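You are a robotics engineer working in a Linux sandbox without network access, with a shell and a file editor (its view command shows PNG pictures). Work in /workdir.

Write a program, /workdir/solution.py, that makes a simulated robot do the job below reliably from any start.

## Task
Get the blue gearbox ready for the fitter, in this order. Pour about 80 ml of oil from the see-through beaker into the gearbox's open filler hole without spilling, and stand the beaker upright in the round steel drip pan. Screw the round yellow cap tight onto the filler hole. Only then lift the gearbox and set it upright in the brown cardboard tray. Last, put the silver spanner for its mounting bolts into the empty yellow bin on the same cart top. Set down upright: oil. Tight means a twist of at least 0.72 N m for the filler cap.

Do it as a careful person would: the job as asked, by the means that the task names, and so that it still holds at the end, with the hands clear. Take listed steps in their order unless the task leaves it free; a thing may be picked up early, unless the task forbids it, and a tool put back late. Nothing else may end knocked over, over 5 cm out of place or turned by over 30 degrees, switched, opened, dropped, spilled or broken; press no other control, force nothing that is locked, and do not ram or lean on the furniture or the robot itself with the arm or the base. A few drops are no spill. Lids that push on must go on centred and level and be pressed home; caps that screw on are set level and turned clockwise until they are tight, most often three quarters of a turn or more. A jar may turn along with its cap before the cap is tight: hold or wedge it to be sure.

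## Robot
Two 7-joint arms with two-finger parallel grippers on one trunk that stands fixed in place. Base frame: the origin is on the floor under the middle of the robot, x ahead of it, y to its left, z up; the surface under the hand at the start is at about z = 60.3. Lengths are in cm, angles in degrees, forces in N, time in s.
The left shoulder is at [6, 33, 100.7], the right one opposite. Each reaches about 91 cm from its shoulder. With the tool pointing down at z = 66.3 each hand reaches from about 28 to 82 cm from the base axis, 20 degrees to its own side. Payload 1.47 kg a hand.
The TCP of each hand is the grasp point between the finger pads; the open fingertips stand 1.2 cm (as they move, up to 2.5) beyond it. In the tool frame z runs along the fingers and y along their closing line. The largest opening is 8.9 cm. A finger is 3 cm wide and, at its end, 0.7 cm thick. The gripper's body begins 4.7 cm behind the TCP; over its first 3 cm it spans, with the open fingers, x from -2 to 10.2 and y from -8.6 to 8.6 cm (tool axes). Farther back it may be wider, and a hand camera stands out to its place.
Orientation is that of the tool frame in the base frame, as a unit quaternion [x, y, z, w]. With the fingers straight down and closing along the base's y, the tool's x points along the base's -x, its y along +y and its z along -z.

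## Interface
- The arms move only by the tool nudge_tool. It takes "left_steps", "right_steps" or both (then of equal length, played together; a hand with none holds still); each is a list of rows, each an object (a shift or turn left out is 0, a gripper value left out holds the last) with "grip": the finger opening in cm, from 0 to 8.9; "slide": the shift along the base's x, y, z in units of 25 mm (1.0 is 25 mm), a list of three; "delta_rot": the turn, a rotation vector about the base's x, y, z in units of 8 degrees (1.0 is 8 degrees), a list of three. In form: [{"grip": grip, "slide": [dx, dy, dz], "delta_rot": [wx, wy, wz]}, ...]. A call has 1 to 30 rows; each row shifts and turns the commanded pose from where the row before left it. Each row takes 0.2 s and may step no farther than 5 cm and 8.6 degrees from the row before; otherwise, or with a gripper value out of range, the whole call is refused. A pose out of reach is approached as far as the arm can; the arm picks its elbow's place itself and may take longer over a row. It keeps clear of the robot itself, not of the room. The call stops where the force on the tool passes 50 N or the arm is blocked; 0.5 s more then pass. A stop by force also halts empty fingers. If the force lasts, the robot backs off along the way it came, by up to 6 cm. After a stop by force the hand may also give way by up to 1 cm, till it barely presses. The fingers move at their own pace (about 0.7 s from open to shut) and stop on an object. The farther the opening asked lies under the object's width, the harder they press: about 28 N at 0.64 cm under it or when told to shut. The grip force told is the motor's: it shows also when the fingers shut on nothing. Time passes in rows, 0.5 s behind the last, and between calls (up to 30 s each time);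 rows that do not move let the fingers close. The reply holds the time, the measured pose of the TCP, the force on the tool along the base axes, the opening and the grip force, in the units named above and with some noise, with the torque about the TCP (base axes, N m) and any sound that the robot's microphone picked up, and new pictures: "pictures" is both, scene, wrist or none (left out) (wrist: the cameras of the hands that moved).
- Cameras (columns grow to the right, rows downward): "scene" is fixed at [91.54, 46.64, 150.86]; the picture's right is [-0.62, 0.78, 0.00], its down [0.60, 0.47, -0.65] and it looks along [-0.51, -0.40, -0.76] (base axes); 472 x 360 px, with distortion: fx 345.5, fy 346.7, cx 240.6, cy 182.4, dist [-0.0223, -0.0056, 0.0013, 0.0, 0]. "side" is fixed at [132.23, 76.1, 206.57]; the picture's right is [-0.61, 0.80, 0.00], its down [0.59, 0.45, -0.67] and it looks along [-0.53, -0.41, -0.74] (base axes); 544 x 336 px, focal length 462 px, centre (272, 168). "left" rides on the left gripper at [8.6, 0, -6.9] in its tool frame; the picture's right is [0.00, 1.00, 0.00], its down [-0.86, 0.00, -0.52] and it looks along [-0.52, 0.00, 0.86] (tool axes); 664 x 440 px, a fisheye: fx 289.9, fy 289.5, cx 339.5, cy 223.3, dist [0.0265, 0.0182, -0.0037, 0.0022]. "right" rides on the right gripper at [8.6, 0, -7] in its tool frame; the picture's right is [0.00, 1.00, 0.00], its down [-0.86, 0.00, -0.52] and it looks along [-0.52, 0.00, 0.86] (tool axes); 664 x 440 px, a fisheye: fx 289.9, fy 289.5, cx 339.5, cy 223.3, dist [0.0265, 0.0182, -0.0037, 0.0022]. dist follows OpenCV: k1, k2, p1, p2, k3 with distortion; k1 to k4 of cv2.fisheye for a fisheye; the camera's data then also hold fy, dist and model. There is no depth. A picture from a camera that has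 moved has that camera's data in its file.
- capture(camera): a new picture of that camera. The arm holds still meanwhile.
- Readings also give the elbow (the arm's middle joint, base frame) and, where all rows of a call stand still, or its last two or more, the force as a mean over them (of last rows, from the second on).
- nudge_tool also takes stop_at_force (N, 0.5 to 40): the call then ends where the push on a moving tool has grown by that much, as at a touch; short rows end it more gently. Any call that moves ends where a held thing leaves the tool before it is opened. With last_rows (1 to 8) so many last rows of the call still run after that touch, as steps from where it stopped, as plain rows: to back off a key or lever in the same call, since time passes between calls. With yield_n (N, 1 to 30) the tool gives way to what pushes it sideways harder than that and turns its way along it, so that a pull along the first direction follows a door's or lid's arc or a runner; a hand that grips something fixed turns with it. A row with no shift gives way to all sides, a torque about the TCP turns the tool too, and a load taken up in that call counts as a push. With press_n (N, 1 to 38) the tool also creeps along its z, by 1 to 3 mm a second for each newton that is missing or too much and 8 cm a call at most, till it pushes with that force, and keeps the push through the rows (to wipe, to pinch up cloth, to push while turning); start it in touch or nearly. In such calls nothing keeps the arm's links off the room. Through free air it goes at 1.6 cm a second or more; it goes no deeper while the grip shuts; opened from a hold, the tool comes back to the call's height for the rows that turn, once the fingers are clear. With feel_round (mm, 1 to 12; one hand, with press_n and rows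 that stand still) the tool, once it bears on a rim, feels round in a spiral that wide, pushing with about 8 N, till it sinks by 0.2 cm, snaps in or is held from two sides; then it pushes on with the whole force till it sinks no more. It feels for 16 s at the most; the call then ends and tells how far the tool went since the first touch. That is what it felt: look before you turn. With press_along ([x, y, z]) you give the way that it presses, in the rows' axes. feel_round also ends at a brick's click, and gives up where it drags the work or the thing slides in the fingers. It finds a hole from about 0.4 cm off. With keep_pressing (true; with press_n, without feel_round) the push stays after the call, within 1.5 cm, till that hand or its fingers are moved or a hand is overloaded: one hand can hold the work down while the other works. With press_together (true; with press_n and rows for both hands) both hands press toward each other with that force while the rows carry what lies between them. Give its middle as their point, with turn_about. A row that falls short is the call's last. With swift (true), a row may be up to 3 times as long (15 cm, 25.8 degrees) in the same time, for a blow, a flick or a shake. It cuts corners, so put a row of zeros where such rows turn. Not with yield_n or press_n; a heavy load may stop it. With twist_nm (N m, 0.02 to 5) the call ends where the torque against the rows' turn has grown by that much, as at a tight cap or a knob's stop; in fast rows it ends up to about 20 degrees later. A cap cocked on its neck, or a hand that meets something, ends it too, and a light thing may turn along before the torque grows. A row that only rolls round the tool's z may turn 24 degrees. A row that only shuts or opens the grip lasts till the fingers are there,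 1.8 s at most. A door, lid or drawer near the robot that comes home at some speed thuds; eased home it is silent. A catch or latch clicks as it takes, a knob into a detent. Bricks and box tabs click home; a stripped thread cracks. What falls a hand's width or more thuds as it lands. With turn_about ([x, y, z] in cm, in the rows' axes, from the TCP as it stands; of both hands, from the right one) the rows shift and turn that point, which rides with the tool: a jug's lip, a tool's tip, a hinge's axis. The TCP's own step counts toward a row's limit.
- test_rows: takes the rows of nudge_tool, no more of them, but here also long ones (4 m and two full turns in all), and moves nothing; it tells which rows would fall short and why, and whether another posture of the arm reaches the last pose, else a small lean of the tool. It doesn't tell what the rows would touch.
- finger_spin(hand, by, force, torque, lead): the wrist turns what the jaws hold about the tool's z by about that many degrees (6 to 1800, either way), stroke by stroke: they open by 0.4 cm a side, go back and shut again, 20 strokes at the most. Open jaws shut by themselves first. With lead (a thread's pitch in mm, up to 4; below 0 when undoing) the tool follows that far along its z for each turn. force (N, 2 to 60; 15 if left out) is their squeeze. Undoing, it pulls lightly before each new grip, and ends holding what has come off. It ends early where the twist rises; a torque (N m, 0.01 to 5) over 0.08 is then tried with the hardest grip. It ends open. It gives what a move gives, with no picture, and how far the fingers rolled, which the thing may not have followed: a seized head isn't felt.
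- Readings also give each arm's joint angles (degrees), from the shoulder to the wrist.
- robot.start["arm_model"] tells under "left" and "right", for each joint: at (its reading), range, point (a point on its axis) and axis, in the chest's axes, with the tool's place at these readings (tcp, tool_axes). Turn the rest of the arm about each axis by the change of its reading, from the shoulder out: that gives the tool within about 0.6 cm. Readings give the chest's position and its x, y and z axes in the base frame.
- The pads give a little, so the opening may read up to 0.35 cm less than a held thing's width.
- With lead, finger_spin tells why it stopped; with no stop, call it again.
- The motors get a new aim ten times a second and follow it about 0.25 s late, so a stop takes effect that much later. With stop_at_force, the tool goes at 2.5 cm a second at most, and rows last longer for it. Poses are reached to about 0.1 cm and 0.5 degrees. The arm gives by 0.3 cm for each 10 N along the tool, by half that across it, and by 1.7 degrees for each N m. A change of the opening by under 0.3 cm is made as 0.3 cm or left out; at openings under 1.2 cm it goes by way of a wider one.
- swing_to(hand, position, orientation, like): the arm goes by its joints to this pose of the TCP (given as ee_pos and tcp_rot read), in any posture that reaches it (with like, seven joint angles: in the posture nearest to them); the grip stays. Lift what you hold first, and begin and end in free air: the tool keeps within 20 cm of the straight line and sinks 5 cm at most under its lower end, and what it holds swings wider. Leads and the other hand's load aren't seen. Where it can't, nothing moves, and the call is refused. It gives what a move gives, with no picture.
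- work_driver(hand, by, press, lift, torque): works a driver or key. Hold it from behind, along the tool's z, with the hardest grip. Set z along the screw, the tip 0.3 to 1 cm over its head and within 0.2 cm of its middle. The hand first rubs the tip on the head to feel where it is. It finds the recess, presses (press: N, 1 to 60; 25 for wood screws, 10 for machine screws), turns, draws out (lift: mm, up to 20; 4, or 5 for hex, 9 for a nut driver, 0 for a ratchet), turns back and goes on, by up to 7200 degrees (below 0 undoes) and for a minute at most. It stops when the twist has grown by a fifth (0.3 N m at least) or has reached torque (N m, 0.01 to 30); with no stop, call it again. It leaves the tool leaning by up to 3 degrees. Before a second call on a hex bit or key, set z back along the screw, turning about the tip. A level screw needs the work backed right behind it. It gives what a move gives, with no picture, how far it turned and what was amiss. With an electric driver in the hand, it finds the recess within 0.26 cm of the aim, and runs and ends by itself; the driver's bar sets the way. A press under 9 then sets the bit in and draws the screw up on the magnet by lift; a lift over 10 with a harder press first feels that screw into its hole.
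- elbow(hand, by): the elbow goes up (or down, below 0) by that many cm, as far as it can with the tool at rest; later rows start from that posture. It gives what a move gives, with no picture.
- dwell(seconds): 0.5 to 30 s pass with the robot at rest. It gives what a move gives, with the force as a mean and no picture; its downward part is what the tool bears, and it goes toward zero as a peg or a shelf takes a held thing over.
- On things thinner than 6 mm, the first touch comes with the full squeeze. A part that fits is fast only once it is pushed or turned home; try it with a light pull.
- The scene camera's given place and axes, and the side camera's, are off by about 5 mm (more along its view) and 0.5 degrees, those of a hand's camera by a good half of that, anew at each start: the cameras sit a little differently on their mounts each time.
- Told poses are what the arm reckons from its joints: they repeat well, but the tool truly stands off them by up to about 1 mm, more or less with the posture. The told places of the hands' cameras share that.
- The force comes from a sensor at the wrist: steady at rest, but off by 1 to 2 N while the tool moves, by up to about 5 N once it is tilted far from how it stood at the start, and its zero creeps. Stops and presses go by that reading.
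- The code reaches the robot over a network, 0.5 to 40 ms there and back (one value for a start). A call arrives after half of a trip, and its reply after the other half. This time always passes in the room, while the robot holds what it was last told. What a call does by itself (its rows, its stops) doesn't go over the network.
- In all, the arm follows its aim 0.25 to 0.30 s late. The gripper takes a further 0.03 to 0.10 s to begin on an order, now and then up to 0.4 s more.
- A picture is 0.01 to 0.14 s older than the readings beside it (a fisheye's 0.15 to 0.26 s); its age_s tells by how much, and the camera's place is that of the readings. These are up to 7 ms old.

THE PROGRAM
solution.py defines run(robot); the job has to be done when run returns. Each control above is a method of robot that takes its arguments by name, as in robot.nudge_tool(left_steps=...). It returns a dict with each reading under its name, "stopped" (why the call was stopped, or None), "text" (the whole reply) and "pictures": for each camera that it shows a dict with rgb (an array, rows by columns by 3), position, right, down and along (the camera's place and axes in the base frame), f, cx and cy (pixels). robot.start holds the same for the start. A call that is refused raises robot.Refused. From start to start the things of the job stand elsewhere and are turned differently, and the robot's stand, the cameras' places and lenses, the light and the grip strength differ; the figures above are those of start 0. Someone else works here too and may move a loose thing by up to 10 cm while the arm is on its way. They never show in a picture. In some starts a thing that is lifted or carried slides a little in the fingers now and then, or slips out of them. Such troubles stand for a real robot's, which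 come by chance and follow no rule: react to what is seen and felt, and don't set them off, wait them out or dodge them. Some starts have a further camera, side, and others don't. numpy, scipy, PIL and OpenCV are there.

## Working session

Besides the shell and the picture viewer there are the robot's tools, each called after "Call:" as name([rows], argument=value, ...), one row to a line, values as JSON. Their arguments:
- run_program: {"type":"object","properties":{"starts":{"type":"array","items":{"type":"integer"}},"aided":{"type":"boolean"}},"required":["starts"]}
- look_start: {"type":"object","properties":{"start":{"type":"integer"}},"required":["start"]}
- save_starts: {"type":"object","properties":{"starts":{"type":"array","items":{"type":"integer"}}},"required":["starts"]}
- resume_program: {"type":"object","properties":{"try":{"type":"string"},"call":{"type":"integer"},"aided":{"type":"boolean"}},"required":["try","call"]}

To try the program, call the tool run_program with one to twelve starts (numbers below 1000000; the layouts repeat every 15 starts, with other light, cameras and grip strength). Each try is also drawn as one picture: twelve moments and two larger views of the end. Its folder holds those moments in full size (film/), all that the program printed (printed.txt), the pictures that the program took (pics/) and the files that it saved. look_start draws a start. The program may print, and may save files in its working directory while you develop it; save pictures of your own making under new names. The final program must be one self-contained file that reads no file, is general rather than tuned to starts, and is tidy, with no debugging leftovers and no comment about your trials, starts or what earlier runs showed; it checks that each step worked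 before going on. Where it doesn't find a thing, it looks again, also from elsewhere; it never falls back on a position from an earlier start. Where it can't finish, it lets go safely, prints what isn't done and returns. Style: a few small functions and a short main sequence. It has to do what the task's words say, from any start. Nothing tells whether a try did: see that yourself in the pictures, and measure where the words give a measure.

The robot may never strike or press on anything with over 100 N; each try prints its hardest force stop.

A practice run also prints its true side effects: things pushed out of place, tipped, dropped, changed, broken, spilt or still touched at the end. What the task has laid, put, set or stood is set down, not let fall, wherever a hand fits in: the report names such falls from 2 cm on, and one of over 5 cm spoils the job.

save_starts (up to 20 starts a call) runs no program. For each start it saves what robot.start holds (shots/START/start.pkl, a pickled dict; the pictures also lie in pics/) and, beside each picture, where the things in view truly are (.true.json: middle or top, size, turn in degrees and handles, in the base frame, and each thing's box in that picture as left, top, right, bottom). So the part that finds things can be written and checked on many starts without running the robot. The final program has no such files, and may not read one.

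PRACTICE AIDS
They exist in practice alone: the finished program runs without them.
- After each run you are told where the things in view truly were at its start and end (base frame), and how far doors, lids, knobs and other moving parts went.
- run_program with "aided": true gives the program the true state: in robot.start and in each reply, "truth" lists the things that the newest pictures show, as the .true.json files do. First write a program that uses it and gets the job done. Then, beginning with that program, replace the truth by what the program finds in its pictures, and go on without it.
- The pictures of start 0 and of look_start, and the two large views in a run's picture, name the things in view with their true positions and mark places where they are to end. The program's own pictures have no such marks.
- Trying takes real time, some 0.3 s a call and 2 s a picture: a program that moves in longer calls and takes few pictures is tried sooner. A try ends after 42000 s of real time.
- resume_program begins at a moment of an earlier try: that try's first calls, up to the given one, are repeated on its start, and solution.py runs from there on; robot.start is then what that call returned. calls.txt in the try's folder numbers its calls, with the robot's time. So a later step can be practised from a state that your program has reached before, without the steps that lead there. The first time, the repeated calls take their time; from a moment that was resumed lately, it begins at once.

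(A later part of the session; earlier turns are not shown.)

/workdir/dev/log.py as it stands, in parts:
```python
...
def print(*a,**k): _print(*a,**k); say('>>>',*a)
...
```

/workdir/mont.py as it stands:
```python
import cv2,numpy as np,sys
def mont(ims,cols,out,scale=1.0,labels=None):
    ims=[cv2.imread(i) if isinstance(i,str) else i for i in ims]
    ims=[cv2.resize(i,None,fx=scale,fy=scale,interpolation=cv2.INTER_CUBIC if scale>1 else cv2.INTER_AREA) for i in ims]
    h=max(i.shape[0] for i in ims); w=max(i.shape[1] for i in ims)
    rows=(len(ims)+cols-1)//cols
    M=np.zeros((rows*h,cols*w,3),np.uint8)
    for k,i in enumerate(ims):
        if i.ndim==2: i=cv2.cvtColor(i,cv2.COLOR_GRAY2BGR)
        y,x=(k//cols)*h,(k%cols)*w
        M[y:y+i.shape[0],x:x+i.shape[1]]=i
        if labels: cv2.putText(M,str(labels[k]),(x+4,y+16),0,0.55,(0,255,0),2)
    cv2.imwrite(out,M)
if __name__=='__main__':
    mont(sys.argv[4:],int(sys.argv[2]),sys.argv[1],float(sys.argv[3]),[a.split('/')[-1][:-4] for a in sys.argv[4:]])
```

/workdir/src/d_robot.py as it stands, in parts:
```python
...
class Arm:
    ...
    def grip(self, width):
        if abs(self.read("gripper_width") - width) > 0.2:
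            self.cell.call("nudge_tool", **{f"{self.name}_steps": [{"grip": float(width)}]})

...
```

Call:
run_program(starts=[72,73,74,75,76,77,78,79,80,81,82,83])

```text
start 72: the program ran to its end; ended at 793 s after 447 calls; force stops 0; side effects: none; picture: runs/038_start72/film.png
truly, at the start (base frame, cm): oil beaker middle [66.7, 3.5, 66.3], turned 9.0 degrees; worm gearbox middle [40.2, -24.4, 66.2], turned 179.0 degrees; wash beaker top [39.0, 16.8, 60.7], turned 12.0 degrees; kit tray top [82.0, -13.0, 60.7], turned -90.0 degrees; spanner middle [57.5, 22.4, 60.7], turned 76.0 degrees; parts bin middle [80.4, 23.0, 66.8], turned -90.0 degrees; cleaning pan middle [39.0, 16.8, 63.3], turned 12.0 degrees
truly, at the end (base frame, cm): oil beaker middle [38.8, 16.8, 66.7], turned -137.0 degrees; worm gearbox middle [81.7, -12.7, 66.6], turned -89.0 degrees; wash beaker top [39.0, 16.8, 60.7], turned 12.0 degrees; kit tray top [82.0, -13.0, 60.7], turned -90.0 degrees; spanner middle [78.0, 20.9, 61.1], turned 30.0 degrees; parts bin middle [80.4, 23.0, 66.8], turned -90.0 degrees
truly, parts that move: tool cart first drawer slides from 0 (shut) to 460 (open) mm: 0 at the start, 0 to 0 on the way, 0 at the end; tool cart second drawer slides from 0 (shut) to 460 (open) mm: 0 at the start, 0 to 0 on the way, 0 at the end
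Poured 75 ml of oil.
Tightened the cap with 0.90 N m.
The job is done.

start 73: the program ran to its end; ended at 439 s after 234 calls; force stops 0; side effects: oil cup tipped; oil cup was dropped, not set down; something was spilt; picture: runs/038_start73/film.png
truly, at the start (base frame, cm): oil beaker middle [53.9, 14.4, 66.3], turned 3.0 degrees; worm gearbox middle [35.4, -7.2, 66.2], turned -112.0 degrees; wash beaker top [32.0, 20.8, 60.7], turned -166.0 degrees; kit tray top [76.7, 6.5, 60.7], turned 0.0 degrees; spanner middle [46.1, 37.0, 60.7], turned 144.0 degrees; parts bin middle [70.4, 34.7, 66.8], turned -90.0 degrees; cleaning pan middle [32.0, 20.8, 63.3], turned -166.0 degrees; filler cap middle [55.0, -16.3, 61.1], turned -90.0 degrees
truly, at the end (base frame, cm): oil beaker middle [59.6, 14.7, 66.3], turned -17.0 degrees; worm gearbox middle [35.4, -7.2, 66.2], turned -112.0 degrees; wash beaker top [32.0, 20.8, 60.7], turned -166.0 degrees; kit tray top [76.9, 6.5, 60.7], turned 0.0 degrees; spanner middle [46.1, 37.0, 60.7], turned 144.0 degrees; parts bin middle [70.4, 34.7, 66.8], turned -90.0 degrees
truly, parts that move: tool cart first drawer slides from 0 (shut) to 460 (open) mm: 0 at the start, 0 to 0 on the way, 0 at the end; tool cart second drawer slides from 0 (shut) to 460 (open) mm: 0 at the start, 0 to 0 on the way, 0 at the end
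Could not pour the oil and stand the beaker in the pan: the hand does not come free
Could not pour the oil and stand the beaker in the pan: the beaker has slid in the hand
Could not pour the oil and stand the beaker in the pan: a move was stopped: stopped in row 15 (left hand): the held thing left the tool; the commanded pose is now the measured one
Could not pour the oil and stand the beaker in the pan: not found: beaker
Could not pour the oil and stand the beaker in the pan: not found: beaker
Could not pour the oil and stand the beaker in the pan: not found: beaker
Could not pour the oil and stand the beaker in the pan: not found: beaker
Could not pour the oil and stand the beaker in the pan: not found: beaker
Not done: pour the oil and stand the beaker in the pan; screw the cap on; tighten the cap; set the gearbox in the tray; put the spanner into the bin

start 74: the program ran to its end; ended at 707 s after 415 calls; force stops 0; side effects: none; picture: runs/038_start74/film.png
truly, at the start (base frame, cm): oil beaker middle [55.4, 6.4, 66.3], turned -81.0 degrees; worm gearbox middle [36.7, -12.7, 66.2], turned -127.0 degrees; wash beaker top [29.9, 16.3, 60.7], turned -2.0 degrees; kit tray top [76.5, 2.5, 60.7], turned 93.0 degrees; spanner middle [36.6, 40.1, 60.7], turned -13.0 degrees; parts bin middle [70.4, 37.4, 66.8], turned -90.0 degrees; filler cap middle [55.0, -13.6, 61.1], turned -90.0 degrees
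truly, at the end (base frame, cm): oil beaker middle [29.7, 16.4, 66.7], turned -108.0 degrees; worm gearbox middle [76.2, 2.6, 66.6], turned -85.0 degrees; wash beaker top [29.9, 16.3, 60.7], turned -2.0 degrees; kit tray top [76.5, 2.5, 60.7], turned 93.0 degrees; spanner middle [70.2, 37.2, 61.1], turned -30.0 degrees; parts bin middle [70.4, 37.4, 66.8], turned -90.0 degrees
truly, parts that move: tool cart first drawer slides from 0 (shut) to 460 (open) mm: 0 at the start, 0 to 0 on the way, 0 at the end; tool cart second drawer slides from 0 (shut) to 460 (open) mm: 0 at the start, 0 to 0 on the way, 0 at the end
Poured 77 ml of oil.
Tightened the cap with 0.90 N m.
The job is done.

start 75: the program ran to its end; ended at 751 s after 420 calls; force stops 0; side effects: none; picture: runs/038_start75/film.png
truly, at the start (base frame, cm): oil beaker middle [49.2, -0.6, 66.3], turned 167.0 degrees; worm gearbox middle [30.9, -9.0, 66.2], turned -124.0 degrees; wash beaker top [25.1, 26.7, 60.7], turned 8.0 degrees; kit tray top [66.8, 1.7, 60.7], turned 85.0 degrees; spanner middle [42.0, 22.0, 60.7], turned 90.0 degrees; parts bin middle [65.4, 30.6, 66.8], turned -90.0 degrees; filler cap middle [50.0, -20.4, 61.1], turned -90.0 degrees
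truly, at the end (base frame, cm): oil beaker middle [25.0, 26.8, 66.7], turned 166.0 degrees; worm gearbox middle [66.6, 1.4, 66.6], turned -95.0 degrees; wash beaker top [25.1, 26.7, 60.7], turned 8.0 degrees; kit tray top [66.8, 1.7, 60.7], turned 85.0 degrees; spanner middle [65.8, 30.7, 61.1], turned 150.0 degrees; parts bin middle [65.4, 30.6, 66.8], turned -90.0 degrees
truly, parts that move: tool cart first drawer slides from 0 (shut) to 460 (open) mm: 0 at the start, 0 to 0 on the way, 0 at the end; tool cart second drawer slides from 0 (shut) to 460 (open) mm: 0 at the start, 0 to 0 on the way, 0 at the end
Poured 77 ml of oil.
Tightened the cap with 0.92 N m.
The job is done.

start 76: the program ran to its end; ended at 632 s after 363 calls; force stops 0; side effects: none; picture: runs/038_start76/film.png
truly, at the start (base frame, cm): oil beaker middle [42.4, 8.6, 66.3], turned -176.0 degrees; worm gearbox middle [43.1, -7.4, 66.2], turned 175.0 degrees; wash beaker top [30.4, 19.0, 60.7], turned -90.0 degrees; kit tray top [72.9, -2.5, 60.7], turned 76.0 degrees; spanner middle [42.5, 29.0, 60.7], turned 97.0 degrees; parts bin middle [72.4, 31.7, 66.8], turned -163.0 degrees; filler cap middle [51.4, -23.0, 61.1], turned -90.0 degrees; kit tray middle [72.9, -2.5, 62.8], turned 76.0 degrees
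truly, at the end (base frame, cm): oil beaker middle [30.3, 19.0, 66.7], turned 159.0 degrees; worm gearbox middle [72.7, -2.5, 66.6], turned -104.0 degrees; wash beaker top [30.4, 19.0, 60.7], turned -90.0 degrees; kit tray top [72.9, -2.5, 60.7], turned 76.0 degrees; spanner middle [72.5, 31.1, 61.1], turned 107.0 degrees; parts bin middle [72.5, 31.7, 66.8], turned -163.0 degrees
truly, parts that move: tool cart first drawer slides from 0 (shut) to 460 (open) mm: 0 at the start, 0 to 0 on the way, 0 at the end; tool cart second drawer slides from 0 (shut) to 460 (open) mm: 0 at the start, 0 to 0 on the way, 0 at the end
Poured 78 ml of oil.
Tightened the cap with 0.92 N m.
The job is done.

start 77: the program ran to its end; ended at 624 s after 360 calls; force stops 0; side effects: none; picture: runs/038_start77/film.png
truly, at the start (base frame, cm): oil beaker middle [55.0, -3.4, 66.3], turned 110.0 degrees; worm gearbox middle [39.2, -13.6, 66.2], turned -82.0 degrees; wash beaker top [31.0, 27.6, 60.7], turned 129.0 degrees; kit tray top [76.0, -10.1, 60.7], turned 84.0 degrees; spanner middle [49.9, 19.3, 60.7], turned 60.0 degrees; parts bin middle [78.7, 22.4, 66.8], turned 1.0 degrees; cleaning pan middle [31.0, 27.6, 63.3], turned 129.0 degrees
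truly, at the end (base frame, cm): oil beaker middle [31.0, 27.5, 66.7], turned 89.0 degrees; worm gearbox middle [75.7, -10.1, 66.6], turned -97.0 degrees; wash beaker top [31.0, 27.6, 60.7], turned 129.0 degrees; kit tray top [76.0, -10.1, 60.7], turned 84.0 degrees; spanner middle [78.8, 22.2, 61.1], turned 61.0 degrees; parts bin middle [78.7, 22.4, 66.8], turned 1.0 degrees; cleaning pan middle [31.0, 27.6, 63.3], turned 129.0 degrees
truly, parts that move: tool cart first drawer slides from 0 (shut) to 460 (open) mm: 0 at the start, 0 to 0 on the way, 0 at the end; tool cart second drawer slides from 0 (shut) to 460 (open) mm: 0 at the start, 0 to 0 on the way, 0 at the end
Poured 76 ml of oil.
Tightened the cap with 0.96 N m.
The job is done.

start 78: the program ran to its end; ended at 637 s after 360 calls; force stops 0; side effects: none; picture: runs/038_start78/film.png
truly, at the start (base frame, cm): oil beaker middle [72.3, 22.2, 66.3], turned -15.0 degrees; worm gearbox middle [38.3, 5.4, 66.2], turned -1.0 degrees; wash beaker top [37.6, 26.9, 60.7], turned -88.0 degrees; kit tray top [64.6, 2.6, 60.7], turned 180.0 degrees; spanner middle [47.1, 36.5, 60.7], turned 1.0 degrees; parts bin middle [75.4, 37.9, 66.8], turned -90.0 degrees; filler cap middle [60.0, -13.1, 61.1], turned -90.0 degrees; kit tray middle [64.6, 2.6, 62.8], turned 180.0 degrees; cleaning pan middle [37.6, 26.9, 63.3], turned -88.0 degrees
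truly, at the end (base frame, cm): oil beaker middle [37.1, 26.9, 66.7], turned -176.0 degrees; worm gearbox middle [63.6, 2.3, 66.6], turned -2.0 degrees; wash beaker top [37.6, 26.9, 60.7], turned -88.0 degrees; kit tray top [64.6, 2.6, 60.7], turned 180.0 degrees; spanner middle [75.1, 39.6, 61.1], turned -15.0 degrees; parts bin middle [75.4, 37.9, 66.8], turned -90.0 degrees; cleaning pan middle [37.6, 26.9, 63.3], turned -88.0 degrees
truly, parts that move: tool cart first drawer slides from 0 (shut) to 460 (open) mm: 0 at the start, 0 to 0 on the way, 0 at the end; tool cart second drawer slides from 0 (shut) to 460 (open) mm: 0 at the start, 0 to 0 on the way, 0 at the end
Poured 79 ml of oil.
Tightened the cap with 0.91 N m.
The job is done.

start 79: the program ran to its end; ended at 856 s after 450 calls; force stops 0; side effects: none; picture: runs/038_start79/film.png
truly, at the start (base frame, cm): oil beaker middle [51.1, 5.7, 66.3], turned -124.0 degrees; worm gearbox middle [30.3, -4.4, 66.2], turned -18.0 degrees; wash beaker top [27.8, 34.6, 60.7], turned -106.0 degrees; kit tray top [73.1, -8.0, 60.7], turned -90.0 degrees; spanner middle [46.7, 25.8, 60.7], turned 94.0 degrees; parts bin middle [71.5, 28.0, 66.8], turned -90.0 degrees; cleaning pan middle [27.8, 34.6, 63.3], turned -106.0 degrees
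truly, at the end (base frame, cm): oil beaker middle [27.6, 34.8, 66.7], turned 69.0 degrees; worm gearbox middle [72.8, -7.4, 66.6], turned -89.0 degrees; wash beaker top [27.8, 34.6, 60.7], turned -106.0 degrees; kit tray top [73.1, -8.0, 60.7], turned -90.0 degrees; spanner middle [71.3, 27.7, 61.1], turned 150.0 degrees; parts bin middle [71.5, 28.0, 66.8], turned -90.0 degrees; cleaning pan middle [27.8, 34.6, 63.3], turned -106.0 degrees
truly, parts that move: tool cart first drawer slides from 0 (shut) to 460 (open) mm: 0 at the start, 0 to 0 on the way, 0 at the end; tool cart second drawer slides from 0 (shut) to 460 (open) mm: 0 at the start, 0 to 0 on the way, 0 at the end
Could not pour the oil and stand the beaker in the pan: the beaker has slid in the hand
Poured 82 ml of oil.
Tightened the cap with 0.92 N m.
The job is done.

start 80: the program ran to its end; ended at 703 s after 410 calls; force stops 0; side effects: none; picture: runs/038_start80/film.png
truly, at the start (base frame, cm): oil beaker middle [55.0, 16.7, 66.3], turned -90.0 degrees; worm gearbox middle [47.8, -1.1, 66.2], turned 80.0 degrees; wash beaker top [31.5, 31.6, 60.7], turned -71.0 degrees; kit tray top [76.1, 2.1, 60.7], turned 66.0 degrees; spanner middle [45.0, 24.8, 60.7], turned -102.0 degrees; parts bin middle [70.4, 32.7, 66.8], turned -90.0 degrees; filler cap middle [55.0, -18.3, 61.1], turned -90.0 degrees; kit tray middle [76.1, 2.1, 62.8], turned 66.0 degrees
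truly, at the end (base frame, cm): oil beaker middle [31.2, 31.7, 66.7], turned 110.0 degrees; worm gearbox middle [76.1, 1.8, 66.6], turned 65.0 degrees; wash beaker top [31.5, 31.6, 60.7], turned -71.0 degrees; kit tray top [76.1, 2.1, 60.7], turned 66.0 degrees; spanner middle [70.2, 32.6, 61.1], turned 30.0 degrees; parts bin middle [70.4, 32.7, 66.8], turned -90.0 degrees; cleaning pan middle [31.5, 31.6, 63.3], turned -71.0 degrees
truly, parts that move: tool cart first drawer slides from 0 (shut) to 460 (open) mm: 0 at the start, 0 to 0 on the way, 0 at the end; tool cart second drawer slides from 0 (shut) to 460 (open) mm: 0 at the start, 0 to 0 on the way, 0 at the end
Poured 77 ml of oil.
Tightened the cap with 0.90 N m.
The job is done.

start 81: the program ran to its end; ended at 748 s after 431 calls; force stops 0; side effects: none; picture: runs/038_start81/film.png
truly, at the start (base frame, cm): oil beaker middle [61.6, 8.0, 66.3], turned 84.0 degrees; worm gearbox middle [45.8, -8.9, 66.2], turned 165.0 degrees; wash beaker top [35.4, 14.0, 60.7], turned 90.0 degrees; kit tray top [81.1, 1.2, 60.7], turned 179.0 degrees; spanner middle [52.5, 13.6, 60.7], turned 95.0 degrees; parts bin middle [80.0, 30.3, 66.8], turned -174.0 degrees
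truly, at the end (base frame, cm): oil beaker middle [35.3, 14.1, 66.7], turned 21.0 degrees; worm gearbox middle [80.5, 1.1, 66.6], turned 177.0 degrees; wash beaker top [35.4, 14.0, 60.7], turned 90.0 degrees; kit tray top [81.1, 1.2, 60.7], turned 179.0 degrees; spanner middle [84.0, 30.3, 61.1], turned 96.0 degrees; parts bin middle [80.0, 30.3, 66.8], turned -174.0 degrees
truly, parts that move: tool cart first drawer slides from 0 (shut) to 460 (open) mm: 0 at the start, 0 to 0 on the way, 0 at the end; tool cart second drawer slides from 0 (shut) to 460 (open) mm: 0 at the start, 0 to 0 on the way, 0 at the end
Poured 82 ml of oil.
Tightened the cap with 0.92 N m.
The job is done.

start 82: the program ran to its end; ended at 811 s after 450 calls; force stops 0; side effects: none; picture: runs/038_start82/film.png
truly, at the start (base frame, cm): oil beaker middle [80.2, 19.1, 66.3], turned 3.0 degrees; worm gearbox middle [33.7, -7.0, 66.2], turned -170.0 degrees; wash beaker top [31.5, 40.3, 60.7], turned -137.0 degrees; kit tray top [77.2, -11.6, 60.7], turned 103.0 degrees; spanner middle [39.4, 14.3, 60.7], turned 17.0 degrees; parts bin middle [68.4, 34.8, 66.8], turned -93.0 degrees; filler cap middle [58.7, -18.0, 61.1], turned -90.0 degrees; kit tray middle [77.2, -11.6, 62.8], turned 103.0 degrees
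truly, at the end (base frame, cm): oil beaker middle [31.4, 40.2, 66.7], turned -129.0 degrees; worm gearbox middle [77.1, -11.3, 66.6], turned 103.0 degrees; wash beaker top [31.5, 40.3, 60.7], turned -137.0 degrees; kit tray top [77.2, -11.7, 60.7], turned 103.0 degrees; spanner middle [68.3, 34.9, 61.1], turned 28.0 degrees; parts bin middle [68.5, 34.8, 66.8], turned -93.0 degrees; cleaning pan middle [31.5, 40.3, 63.3], turned -137.0 degrees
truly, parts that move: tool cart first drawer slides from 0 (shut) to 460 (open) mm: 0 at the start, 0 to 0 on the way, 0 at the end; tool cart second drawer slides from 0 (shut) to 460 (open) mm: 0 at the start, 0 to 0 on the way, 0 at the end
Poured 76 ml of oil.
Tightened the cap with 0.91 N m.
Could not set the gearbox in the tray: the left arm fell short of its aim
The job is done.

start 83: the program ran to its end; ended at 723 s after 391 calls; force stops 0; side effects: none; picture: runs/038_start83/film.png
truly, at the start (base frame, cm): oil beaker middle [65.4, 11.7, 66.3], turned 43.0 degrees; worm gearbox middle [43.4, -19.2, 66.2], turned -47.0 degrees; wash beaker top [33.8, 29.7, 60.7], turned -83.0 degrees; kit tray top [78.5, -8.0, 60.7], turned -90.0 degrees; spanner middle [45.9, 19.2, 60.7], turned 175.0 degrees; parts bin middle [76.9, 28.0, 66.8], turned -90.0 degrees; filler cap middle [61.5, -23.0, 61.1], turned -90.0 degrees; cleaning pan middle [33.8, 29.7, 63.3], turned -83.0 degrees
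truly, at the end (base frame, cm): oil beaker middle [33.5, 29.7, 66.7], turned -135.0 degrees; worm gearbox middle [78.2, -7.8, 66.6], turned -89.0 degrees; wash beaker top [33.8, 29.7, 60.7], turned -83.0 degrees; kit tray top [78.5, -8.0, 60.7], turned -90.0 degrees; spanner middle [75.2, 25.7, 61.1], turned -165.0 degrees; parts bin middle [76.9, 28.0, 66.8], turned -90.0 degrees; cleaning pan middle [33.8, 29.7, 63.3], turned -83.0 degrees
truly, parts that move: tool cart first drawer slides from 0 (shut) to 460 (open) mm: 0 at the start, 0 to 0 on the way, 0 at the end; tool cart second drawer slides from 0 (shut) to 460 (open) mm: 0 at the start, 0 to 0 on the way, 0 at the end
Poured 76 ml of oil.
Tightened the cap with 0.90 N m.
The job is done.
```

```bash
cd /workdir && ls runs/038_start73/pics | grep left.png | tr '\n' ' '; echo; sed -n 58,185p runs/038_start73/calls.txt | tr '\n' ';' | sed 's/nudge_tool/n/g;s/capture/C/g;s/ s / /g'
```

```text
000_left.png 008_left.png 013_left.png 023_left.png 026_left.png 030_left.png 034_left.png 037_left.png 064_left.png 070_left.png 077_left.png 081_left.png 084_left.png 088_left.png 102_left.png 108_left.png 115_left.png 119_left.png 122_left.png 125_left.png 138_left.png 142_left.png 155_left.png 161_left.png 167_left.png 172_left.png 180_left.png 185_left.png 191_left.png 196_left.png 204_left.png 209_left.png 215_left.png 220_left.png 228_left.png 233_left.png 239_left.png 244_left.png 252_left.png 257_left.png 262_left.png 268_left.png 
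58 101.0 C;59 115.4 n;60 119.6 n;61 120.6 dwell;62 120.6 C;63 124.4 n;64 125.4 dwell;65 125.4 C;66 128.2 n;67 129.2 dwell;68 129.2 C;69 132.0 n;70 133.0 dwell;71 133.0 C;72 133.8 n;73 135.6 n;74 136.9 n;75 139.0 n;76 140.0 n;77 140.9 n;78 145.0 swing_to;79 146.4 n;80 148.7 swing_to;81 150.9 swing_to;82 151.9 dwell;83 152.0 C;84 153.0 dwell;85 153.0 C;86 155.6 n;87 156.6 dwell;88 156.6 C;89 157.7 dwell;90 157.7 C;91 170.2 n;92 174.3 n;93 175.3 dwell;94 175.4 C;95 179.1 n;96 180.1 dwell;97 180.2 C;98 183.0 n;99 184.0 dwell;100 184.0 C;101 186.8 n;102 187.8 dwell;103 187.8 C;104 188.7 n;105 190.4 n;106 191.7 n;107 194.3 n;108 198.7 n;109 203.1 n;110 207.4 n;111 211.8 n;112 212.8 dwell;113 212.8 C;114 216.7 n;115 219.2 dwell;116 220.2 dwell;117 220.2 C;118 224.8 n;119 229.2 n;120 233.6 n;121 237.0 n;122 238.2 n;123 241.5 swing_to;124 242.7 n;125 244.9 swing_to;126 246.4 swing_to;127 247.4 dwell;128 247.5 C;129 248.5 dwell;130 248.6 C;131 250.5 n;132 251.6 dwell;133 251.6 C;134 252.6 dwell;135 252.6 C;136 266.6 n;137 267.6 dwell;138 267.6 C;139 268.6 dwell;140 268.7 C;141 273.8 n;142 274.8 dwell;143 274.8 C;144 275.8 dwell;145 275.9 C;146 284.0 n;147 285.5 swing_to;148 287.9 swing_to;149 288.9 dwell;150 288.9 C;151 290.0 dwell;152 290.0 C;153 292.0 n;154 293.0 dwell;155 293.0 C;156 294.0 dwell;157 294.1 C;158 306.2 n;159 307.3 dwell;160 307.3 C;161 308.3 dwell;162 308.3 C;163 313.2 n;164 314.2 dwell;165 314.2 C;166 315.3 dwell;167 315.3 C;168 322.3 n;169 323.7 swing_to;170 326.1 swing_to;171 327.1 dwell;172 327.1 C;173 328.1 dwell;174 328.2 C;175 330.8 n;176 331.8 dwell;177 331.8 C;178 332.8 dwell;179 332.8 C;180 343.2 n;181 344.3 dwell;182 344.3 C;183 345.3 dwell;184 345.3 C;185 350.4 n;
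```

View /workdir/runs/038_start73/film.png

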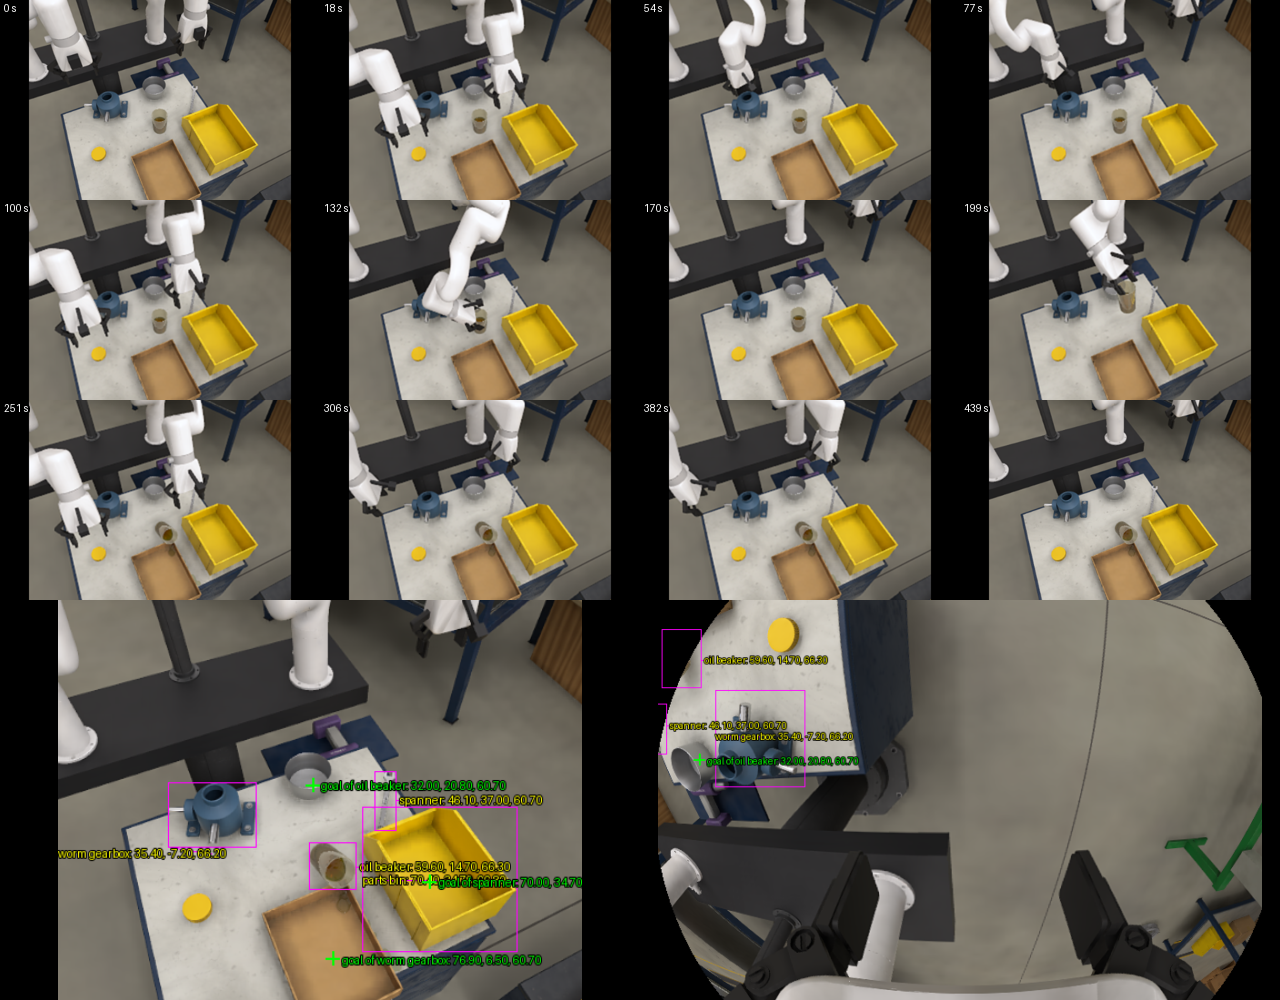

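```bash
cd /workdir && ls runs/038_start79/pics | grep left.png | head -36 | tr '\n' ' '; P=runs/038_start73/pics; Q=runs/038_start79/pics; python3 mont.py v/m1.png 3 0.85 $P/088_left.png $P/125_left.png $P/138_left.png $P/142_left.png $(ls $Q/*left.png | sed -n 14,18p); sed -n 58,135p runs/038_start79/calls.txt | tr '\n' ';' | sed 's/nudge_tool/n/g;s/capture/C/g;s/ s / /g'; for n in 088 125 138 142; do cut -c1-150 $P/${n}_left.json; done
```

```text
000_left.png 007_left.png 013_left.png 019_left.png 025_left.png 034_left.png 037_left.png 041_left.png 045_left.png 048_left.png 075_left.png 080_left.png 088_left.png 092_left.png 095_left.png 099_left.png 111_left.png 116_left.png 120_left.png 140_left.png 146_left.png 153_left.png 156_left.png 160_left.png 163_left.png 174_left.png 179_left.png 182_left.png 192_left.png 195_left.png 203_left.png 208_left.png 212_left.png 221_left.png 226_left.png 231_left.png 58 108.8 swing_to;59 111.2 swing_to;60 112.2 dwell;61 112.3 C;62 113.3 dwell;63 113.4 C;64 115.3 n;65 116.4 dwell;66 116.4 C;67 117.4 dwell;68 117.5 C;69 129.5 n;70 133.5 n;71 134.5 dwell;72 134.6 C;73 138.4 n;74 139.4 dwell;75 139.4 C;76 142.2 n;77 143.2 dwell;78 143.3 C;79 146.1 n;80 147.1 dwell;81 147.1 C;82 148.2 n;83 149.6 n;84 151.0 n;85 153.6 n;86 157.5 n;87 161.8 n;88 167.9 n;89 174.1 n;90 175.1 dwell;91 175.2 C;92 179.2 n;93 181.7 dwell;94 182.7 dwell;95 182.8 C;96 189.7 n;97 190.7 dwell;98 190.7 C;99 196.1 n;100 197.2 n;101 203.4 n;102 209.5 n;103 213.5 n;104 217.4 n;105 219.2 n;106 222.9 n;107 225.3 n;108 226.2 n;109 228.0 n;110 229.3 n;111 233.4 swing_to;112 235.6 swing_to;113 237.9 swing_to;114 238.9 dwell;115 238.9 C;116 240.0 dwell;117 240.0 C;118 242.8 n;119 243.8 dwell;120 243.8 C;121 244.9 dwell;122 244.9 C;123 256.7 n;124 260.7 n;125 261.7 dwell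;126 261.7 C;127 265.5 n;128 266.5 dwell;129 266.5 C;130 269.3 n;131 270.3 dwell;132 270.4 C;133 273.1 n;134 274.2 dwell;135 274.2 C;{"position": [53.97, 15.1, 80.56], "right": [0.9654, -0.2606, 0.0037], "down": [-0.2522, -0.9377, -0.2392], "along": [0.0659, 0.23, -0.9709], "f": 289
{"position": [52.91, 15.1, 80.57], "right": [0.9665, -0.2567, 0.0011], "down": [-0.2489, -0.9385, -0.2395], "along": [0.0625, 0.2311, -0.9709], "f": 2
{"position": [50.82, 11.08, 97.35], "right": [-0.9575, 0.2883, -0.0031], "down": [0.2806, 0.9293, -0.2403], "along": [-0.0664, -0.231, -0.9707], "f": 
{"position": [34.4, -1.37, 97.36], "right": [-0.9503, 0.3115, -0.0039], "down": [0.3035, 0.9228, -0.2372], "along": [-0.0702, -0.2266, -0.9715], "f": 
```

View /workdir/v/m1.png

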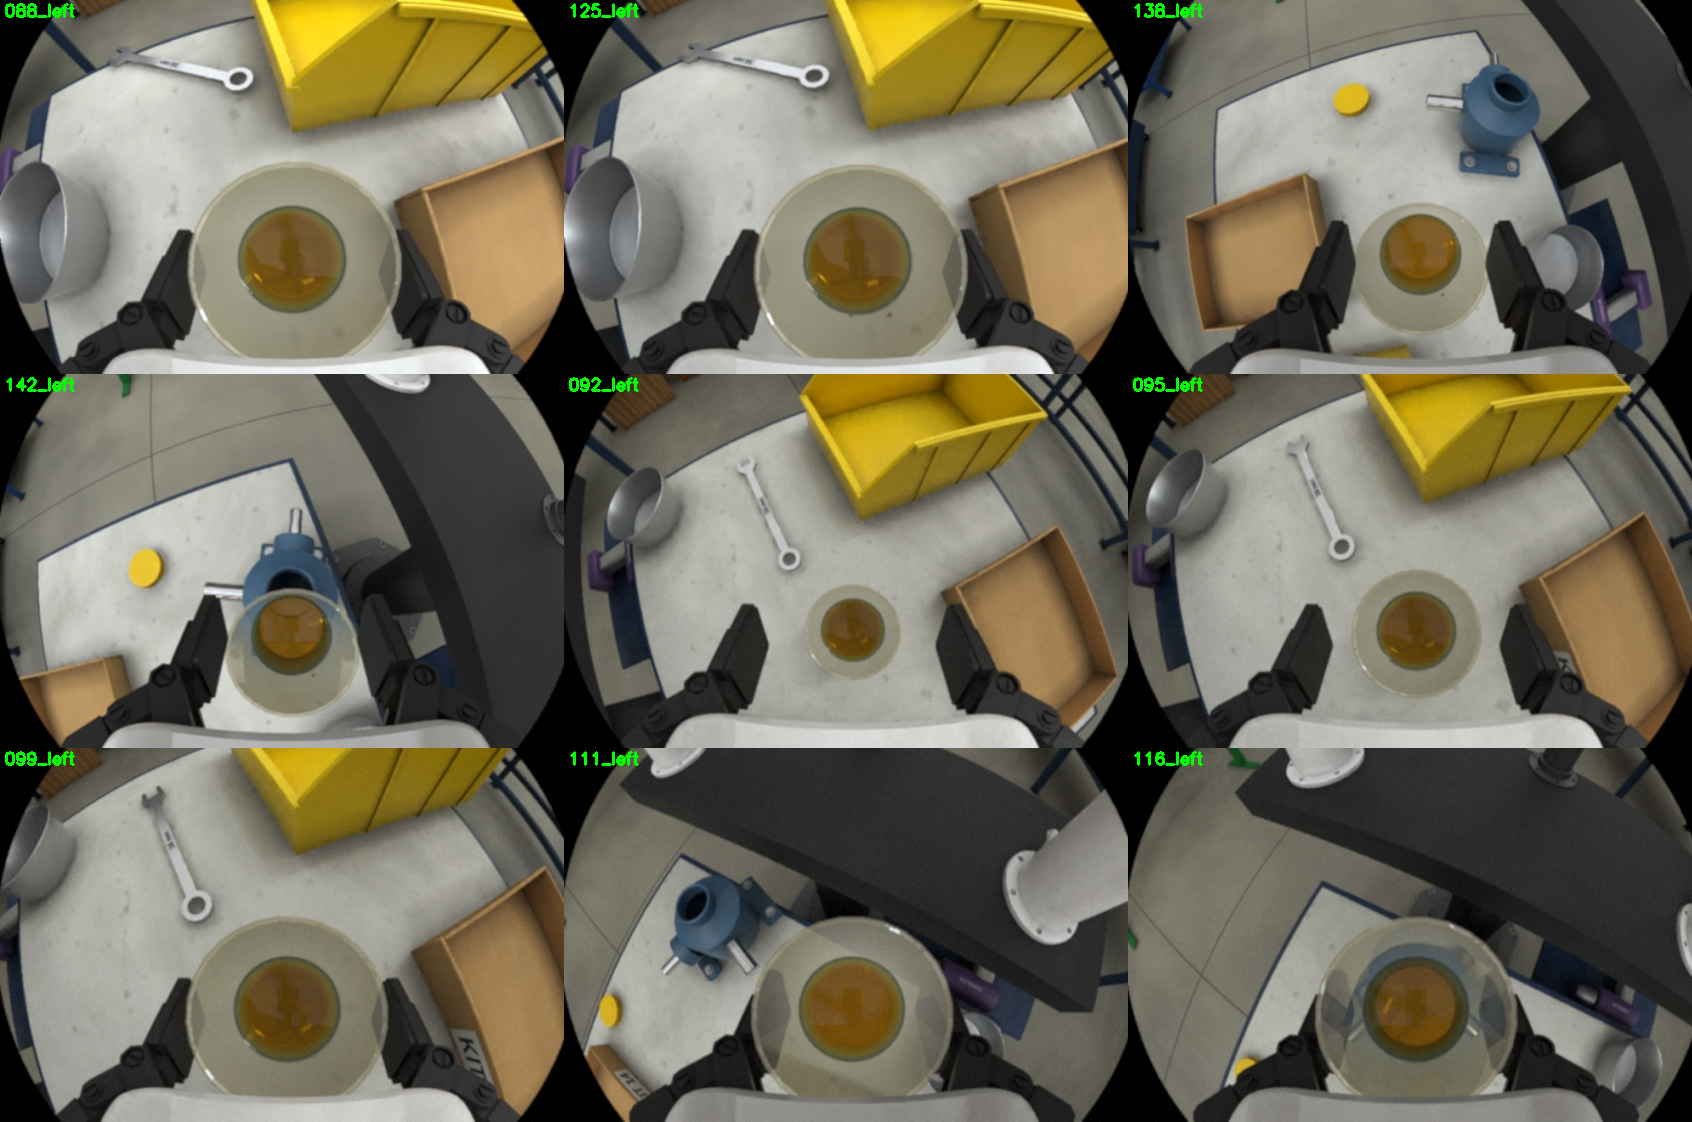

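```bash
cd /workdir && cp solution.py dev/solution_038.py && cat > dev/probe.py <<'E'
def run(robot):
    print(' | '.join(l for l in robot.start["text"].split('\n') if not l.startswith(('right','chest'))))
    robot.dwell(seconds=0.5)
    for c in ("left","scene"): robot.capture(camera=c)
E
cp dev/probe.py solution.py; grep -h "MEASURE" runs/027_start*/log.txt | cut -c1-100 | awk '{printf "%s;",$0} NR%3==0{print ""}' | tr -s ' '; grep -h "pour_oil" runs/027_start30/log.txt | grep "^#" | sed 's/ q\[.*//' | cut -c1-190 | tail -26
```

```text
 MEASURE 208.4 rim [ 0.59 -0.03 2.79] pitch 0.3 true 0; MEASURE 134.8 rim [ 0.59 -0.04 2.81] pitch 0.3 true 0; MEASURE 130.3 rim [ 0.58 -0.05 2.78] pitch 0.3 true 0;
 MEASURE 130.6 rim [ 0.59 -0.03 2.77] pitch 0.1 true 0; MEASURE 163.3 rim [0.78 0.03 2.56] pitch 1.3 true 1; MEASURE 92.5 rim [1.01 0.03 2.58] pitch 1.5 true 1;
 MEASURE 87.2 rim [0.99 0.05 2.56] pitch 1.5 true 1; MEASURE 85.3 rim [1.03 0.04 2.52] pitch 1.2 true 2; MEASURE 153.5 rim [ 0.51 -0.08 2.85] pitch 0.7 true 1;
 MEASURE 78.4 rim [ 0.56 -0.06 2.86] pitch 0.8 true 1; MEASURE 76.8 rim [ 0.61 -0.04 2.82] pitch 0.6 true 1; MEASURE 198.6 rim [0.69 0.08 2.52] pitch 2.9 true 5;
 MEASURE 108.3 rim [0.73 0.09 2.5 ] pitch 3.9 true 2; MEASURE 111.0 rim [0.9 0.04 2.04] pitch 3.8 true 5; MEASURE 189.9 rim [0.48 0.02 2.79] pitch 0.2 true 0;
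 MEASURE 113.6 rim [0.51 0.01 2.82] pitch -0.1 true 1; MEASURE 114.3 rim [0.5 0.05 2.8 ] pitch -0.1 true 0; MEASURE 205.0 rim [0.53 0.02 2.84] pitch 0.2 true 0;
 MEASURE 125.2 rim [0.55 0.05 2.87] pitch 0.0 true 1; MEASURE 123.6 rim [ 0.81 -0.04 2.76] pitch 0.9 true 2; MEASURE 186.6 rim [0.34 0.08 2.79] pitch 0.5 true 0;
 MEASURE 114.0 rim [0.39 0.05 2.82] pitch 0.4 true 1; MEASURE 113.3 rim [0.36 0.07 2.77] pitch 0.4 true 0; MEASURE 108.9 rim [0.37 0.08 2.83] pitch 0.2 true 1;
 MEASURE 109.9 rim [0.39 0.07 2.78] pitch 0.1 true 0; MEASURE 187.5 rim [0.33 0.04 2.83] pitch 0.6 true 0; MEASURE 117.8 rim [0.39 0.04 2.8 ] pitch 0.4 true 1;
 MEASURE 108.7 rim [0.37 0.05 2.82] pitch 0.3 true 1; MEASURE 109.2 rim [0.38 0.03 2.79] pitch 0.1 true 1; MEASURE 195.6 rim [ 0.45 -0.08 2.75] pitch -0.0 true 0;
 MEASURE 123.5 rim [ 0.72 -0.08 2.64] pitch 0.1 true 1; MEASURE 125.3 rim [ 0.77 -0.07 2.65] pitch -1.2 true 2; MEASURE 125.1 rim [ 1.11 -0.09 1.98] pitch -2.9 true 3;
 MEASURE 119.5 rim [ 1.07 -0.08 2.01] pitch -3.5 true 1; MEASURE 118.2 rim [ 1.01 -0.07 1.81] pitch -0.7 true 0; MEASURE 172.5 rim [ 0.54 -0.07 2.71] pitch 0.4 true 0;
 MEASURE 97.7 rim [ 0.57 -0.07 2.69] pitch 0.3 true 1; MEASURE 98.5 rim [ 0.59 -0.04 2.72] pitch 0.1 true 1; MEASURE 165.9 rim [ 0.38 -0.1 2.34] pitch 1.7 true 2;
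 MEASURE 88.5 rim [ 0.44 -0.09 2.3 ] pitch 1.8 true 1; MEASURE 87.1 rim [ 0.46 -0.08 2.35] pitch 1.8 true 2; MEASURE 208.5 rim [ 0.5 -0.03 2.9 ] pitch 0.3 true 0;
 MEASURE 131.3 rim [ 0.55 -0.02 2.9 ] pitch 0.0 true 1; MEASURE 131.2 rim [ 0.54 -0.05 2.89] pitch -0.4 true 1;#76 t139 r3 pour_oil/bring_beaker/travel  | L7 [49.3 8.2 86.3 -99.2 45.1 0.4] F[0.4 -0.5 -2.6] T[0.04 0.05 -0.05] w6.91 g27.5
#79 t144 r12 pour_oil/bring_beaker/travel  | L15 [30.5 -1.5 86.2 -100.1 44.7 -0.1] F[0.3 -0.3 -2.6] T[0.0 0.06 -0.04] w6.91 g27.8
#80 t147 r7 pour_oil/measure/measure dwell | L0 [30.5 -1.5 86.3 -100.1 44.7 -0.1] F[0.3 -0.1 -2.7] T[-0.01 0.05 -0.03] w6.91 g27.5
#83 t154 r102 pour_oil/pour/lean_to  | L21 [30.7 -0.9 76.3 -100.2 -2.4 0.4] F[0.3 -0.5 -2.8] T[-0.01 0.06 -0.01] w6.91 g28.2
#86 t159 r351 pour_oil/pour/lean_to  | L17 [30.8 -0.8 76.1 -99.8 -12.2 -0.4] F[0.2 -0.6 -2.9] T[0.02 0.03 -0.02] w6.91 g27.8
#87 t163 r538 pour_oil/pour/lean_to  | L17 [30.7 -1.2 76.4 -99.7 -22.2 -0.2] F[0.1 -0.4 -2.4] T[0.0 0.02 0.0] w6.91 g27.1
#88 t169 r786 pour_oil/pour dwell | L0 [30.7 -1.2 76.4 -99.7 -22.2 -0.2] F[0.2 -0.3 -2.3] T[0.01 0.03 0.01] w6.91 g27.1
#89 t172 r245 pour_oil/pour/lean_to  | L10 [30.9 -0.6 76.1 -100.2 -2.9 0.2] F[0.4 -0.8 -1.8] T[0.03 0.08 0.0] w6.91 g27.4
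#90 t176 r163 pour_oil/pour/lean_to  | L20 [30.7 -1.5 83.0 -100.2 45.3 -0.1] F[0.2 -0.4 -1.7] T[0.05 0.05 -0.03] w6.91 g27.0
#91 t179 r6 pour_oil/measure/measure dwell | L0 [30.7 -1.5 83.0 -100.2 45.2 -0.2] F[0.3 -0.4 -1.6] T[0.07 0.06 -0.04] w6.91 g27.3
#94 t186 r255 pour_oil/pour/lean_to  | L24 [30.6 -1.0 76.3 -100.5 -12.0 0.1] F[0.3 -0.5 -2.0] T[0.01 0.06 0.01] w6.91 g26.7
#97 t191 r283 pour_oil/pour/lean_to  | L18 [30.7 -1.2 76.3 -99.9 -22.5 -0.1] F[0.1 -0.5 -1.8] T[0.01 0.03 0.0] w6.91 g26.9
#98 t198 r450 pour_oil/pour dwell | L0 [30.7 -1.2 76.3 -99.9 -22.5 -0.1] F[0.3 -0.6 -2.1] T[0.04 0.05 0.01] w6.91 g26.4
#99 t200 r136 pour_oil/pour/lean_to  | L6 [30.7 -0.8 76.1 -100.3 -12.8 0.2] F[0.4 -0.6 -2.0] T[0.04 0.06 0.01] w6.91 g26.7
#100 t205 r201 pour_oil/pour/lean_to  | L24 [30.6 -1.6 83.0 -100.3 45.1 -0.1] F[0.3 -0.5 -1.7] T[0.06 0.05 -0.03] w6.91 g27.4
#101 t207 r8 pour_oil/measure/measure dwell | L0 [30.6 -1.6 83.0 -100.3 45.1 -0.1] F[0.2 -0.4 -1.6] T[0.06 0.04 -0.03] w6.91 g26.8
#104 t210 r6 pour_oil/stand_beaker/bring_beaker/travel/rise  | L3 [30.5 -1.6 86.3 -100.3 45.0 -0.0] F[0.3 -0.4 -1.7] T[0.05 0.05 -0.03] w6.91 g27.3
#105 t214 r71 pour_oil/stand_beaker/bring_beaker/travel  | L14 [42.0 9.6 86.3 -135.2 45.1 -0.0] F[0.1 -0.5 -1.9] T[0.05 0.03 -0.05] w6.91 g26.9
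#108 t219 r12 pour_oil/stand_beaker/bring_beaker/travel  | L17 [25.3 26.9 86.2 -139.8 45.1 -0.2] F[0.3 -0.7 -1.8] T[0.06 0.05 -0.07] w6.91 g27.0
#109 t222 r7 pour_oil/stand_beaker/measure/measure dwell | L0 [25.3 26.9 86.3 -139.9 45.1 -0.2] F[0.4 -0.5 -1.5] T[0.06 0.03 -0.07] w6.91 g26.8
#112 t225 r8 pour_oil/stand_beaker/set_down  | L6 [25.3 26.9 77.9 -139.9 45.1 0.2] F[0.3 -0.6 -1.5] T[0.08 0.02 -0.06] w6.91 g26.8
#113 t229 r11 pour_oil/stand_beaker/set_down  | L12 [25.5 26.9 71.0 -139.9 45.2 0.2] F[0.4 -0.4 -1.5] T[0.06 0.03 -0.06] w6.91 g26.9
#114 t232 r7 pour_oil/stand_beaker/set_down/touch_down  | L17 [25.5 26.9 69.9 -139.8 45.1 0.2] F[0.2 -0.4 0.4] T[0.12 0.05 -0.05] w6.91 g27.1
#115 t232 r3 pour_oil/stand_beaker/set_down/grip  | L1 [25.5 26.9 69.9 -139.8 45.1 0.2] F[0.2 -0.6 0.1] T[0.07 0.02 -0.05] w8.9 g0.0
#116 t234 r4 pour_oil/stand_beaker/set_down  | L6 [25.5 26.9 74.9 -139.8 45.1 0.2] F[0.4 -0.5 0.0] T[0.06 0.07 -0.07] w8.9 g0.1
#117 t236 r3 pour_oil/stand_beaker/set_down/rise  | L4 [25.4 26.9 86.3 -139.8 45.0 0.1] F[0.3 -0.4 -0.4] T[0.02 0.07 -0.05] w8.9 g0.1
```

Call:
resume_program(try="038_start73", call=106, aided=true)

```text
start 73: the program ran to its end; ended at 193 s after 3 calls; force stops 0; side effects: oil cup is still touched; picture: runs/039_start73/film.png
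truly, at the start (base frame, cm): oil beaker middle [53.9, 14.4, 66.3], turned 3.0 degrees; worm gearbox middle [35.4, -7.2, 66.2], turned -112.0 degrees; wash beaker top [32.0, 20.8, 60.7], turned -166.0 degrees; kit tray top [76.7, 6.5, 60.7], turned 0.0 degrees; spanner middle [46.1, 37.0, 60.7], turned 144.0 degrees; parts bin middle [70.4, 34.7, 66.8], turned -90.0 degrees; cleaning pan middle [32.0, 20.8, 63.3], turned -166.0 degrees; filler cap middle [55.0, -16.3, 61.1], turned -90.0 degrees
truly, at the end (base frame, cm): oil beaker middle [52.9, 14.3, 68.3], turned 4.0 degrees; worm gearbox middle [35.4, -7.2, 66.2], turned -112.0 degrees; wash beaker top [32.0, 20.8, 60.7], turned -166.0 degrees; kit tray top [76.7, 6.5, 60.7], turned 0.0 degrees; spanner middle [46.1, 37.0, 60.7], turned 144.0 degrees; parts bin middle [70.4, 34.7, 66.8], turned -90.0 degrees; cleaning pan middle [32.0, 20.8, 63.3], turned -166.0 degrees; kit tray middle [76.7, 6.5, 62.8], turned 0.0 degrees; tool cart first drawer middle [66.2, 7.0, 47.5], slid to 0.0 (shut 0.0, open 46.0); filler cap middle [55.0, -16.3, 61.1], turned -90.0 degrees; tool cart second drawer middle [66.2, 7.0, 31.1], slid to 0.0 (shut 0.0, open 46.0)
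truly, parts that move: tool cart first drawer slides from 0 (shut) to 460 (open) mm: 0 at the start, 0 to 0 on the way, 0 at the end; tool cart second drawer slides from 0 (shut) to 460 (open) mm: 0 at the start, 0 to 0 on the way, 0 at the end
clock: 191.7 | left_ee_pos: [52.76, 13.92, 71.49] | left_tcp_rot: [0.732, 0.564, 0.303, -0.233] | left_force: [0.7, 0.4, -1.9] | left_torque: [-0.04, 0.08, 0.07] | left_gripper_width: 6.72 | left_grasp_force: 23.6 | left_joint angles: [7.7, 53.4, 37.8, 99.3, -70.2, 83.3, 155.8] | left_elbow: [31.31, 26.32, 114.8] | left joints allow a turn about the tool's z of: [330.0, -20.0]
```

Call:
resume_program(try="038_start73", call=107, aided=true)

```text
start 73: the program ran to its end; ended at 195 s after 3 calls; force stops 0; side effects: oil cup is still touched; picture: runs/040_start73/film.png
truly, at the start (base frame, cm): oil beaker middle [53.9, 14.4, 66.3], turned 3.0 degrees; worm gearbox middle [35.4, -7.2, 66.2], turned -112.0 degrees; wash beaker top [32.0, 20.8, 60.7], turned -166.0 degrees; kit tray top [76.7, 6.5, 60.7], turned 0.0 degrees; spanner middle [46.1, 37.0, 60.7], turned 144.0 degrees; parts bin middle [70.4, 34.7, 66.8], turned -90.0 degrees; cleaning pan middle [32.0, 20.8, 63.3], turned -166.0 degrees; filler cap middle [55.0, -16.3, 61.1], turned -90.0 degrees
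truly, at the end (base frame, cm): oil beaker middle [53.0, 14.4, 78.2], turned 3.0 degrees; worm gearbox middle [35.4, -7.2, 66.2], turned -112.0 degrees; wash beaker top [32.0, 20.8, 60.7], turned -166.0 degrees; kit tray top [76.7, 6.5, 60.7], turned 0.0 degrees; spanner middle [46.1, 37.0, 60.7], turned 144.0 degrees; parts bin middle [70.4, 34.7, 66.8], turned -90.0 degrees; cleaning pan middle [32.0, 20.8, 63.3], turned -166.0 degrees; kit tray middle [76.7, 6.5, 62.8], turned 0.0 degrees; filler cap middle [55.0, -16.3, 61.1], turned -90.0 degrees; tool cart first drawer middle [66.2, 7.0, 47.5], slid to 0.0 (shut 0.0, open 46.0)
truly, parts that move: tool cart first drawer slides from 0 (shut) to 460 (open) mm: 0 at the start, 0 to 0 on the way, 0 at the end; tool cart second drawer slides from 0 (shut) to 460 (open) mm: 0 at the start, 0 to 0 on the way, 0 at the end
clock: 194.3 | left_ee_pos: [52.73, 13.92, 86.31] | left_tcp_rot: [0.733, 0.563, 0.303, -0.233] | left_force: [0.8, 0.8, -1.6] | left_torque: [-0.1, 0.11, 0.07] | left_gripper_width: 6.84 | left_grasp_force: 23.7 | left_joint angles: [2.0, 36.6, 46.4, 101.7, -60.8, 91.3, 145.3] | left_elbow: [26.21, 28.52, 122.1] | left joints allow a turn about the tool's z of: [320.0, -30.0]
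```

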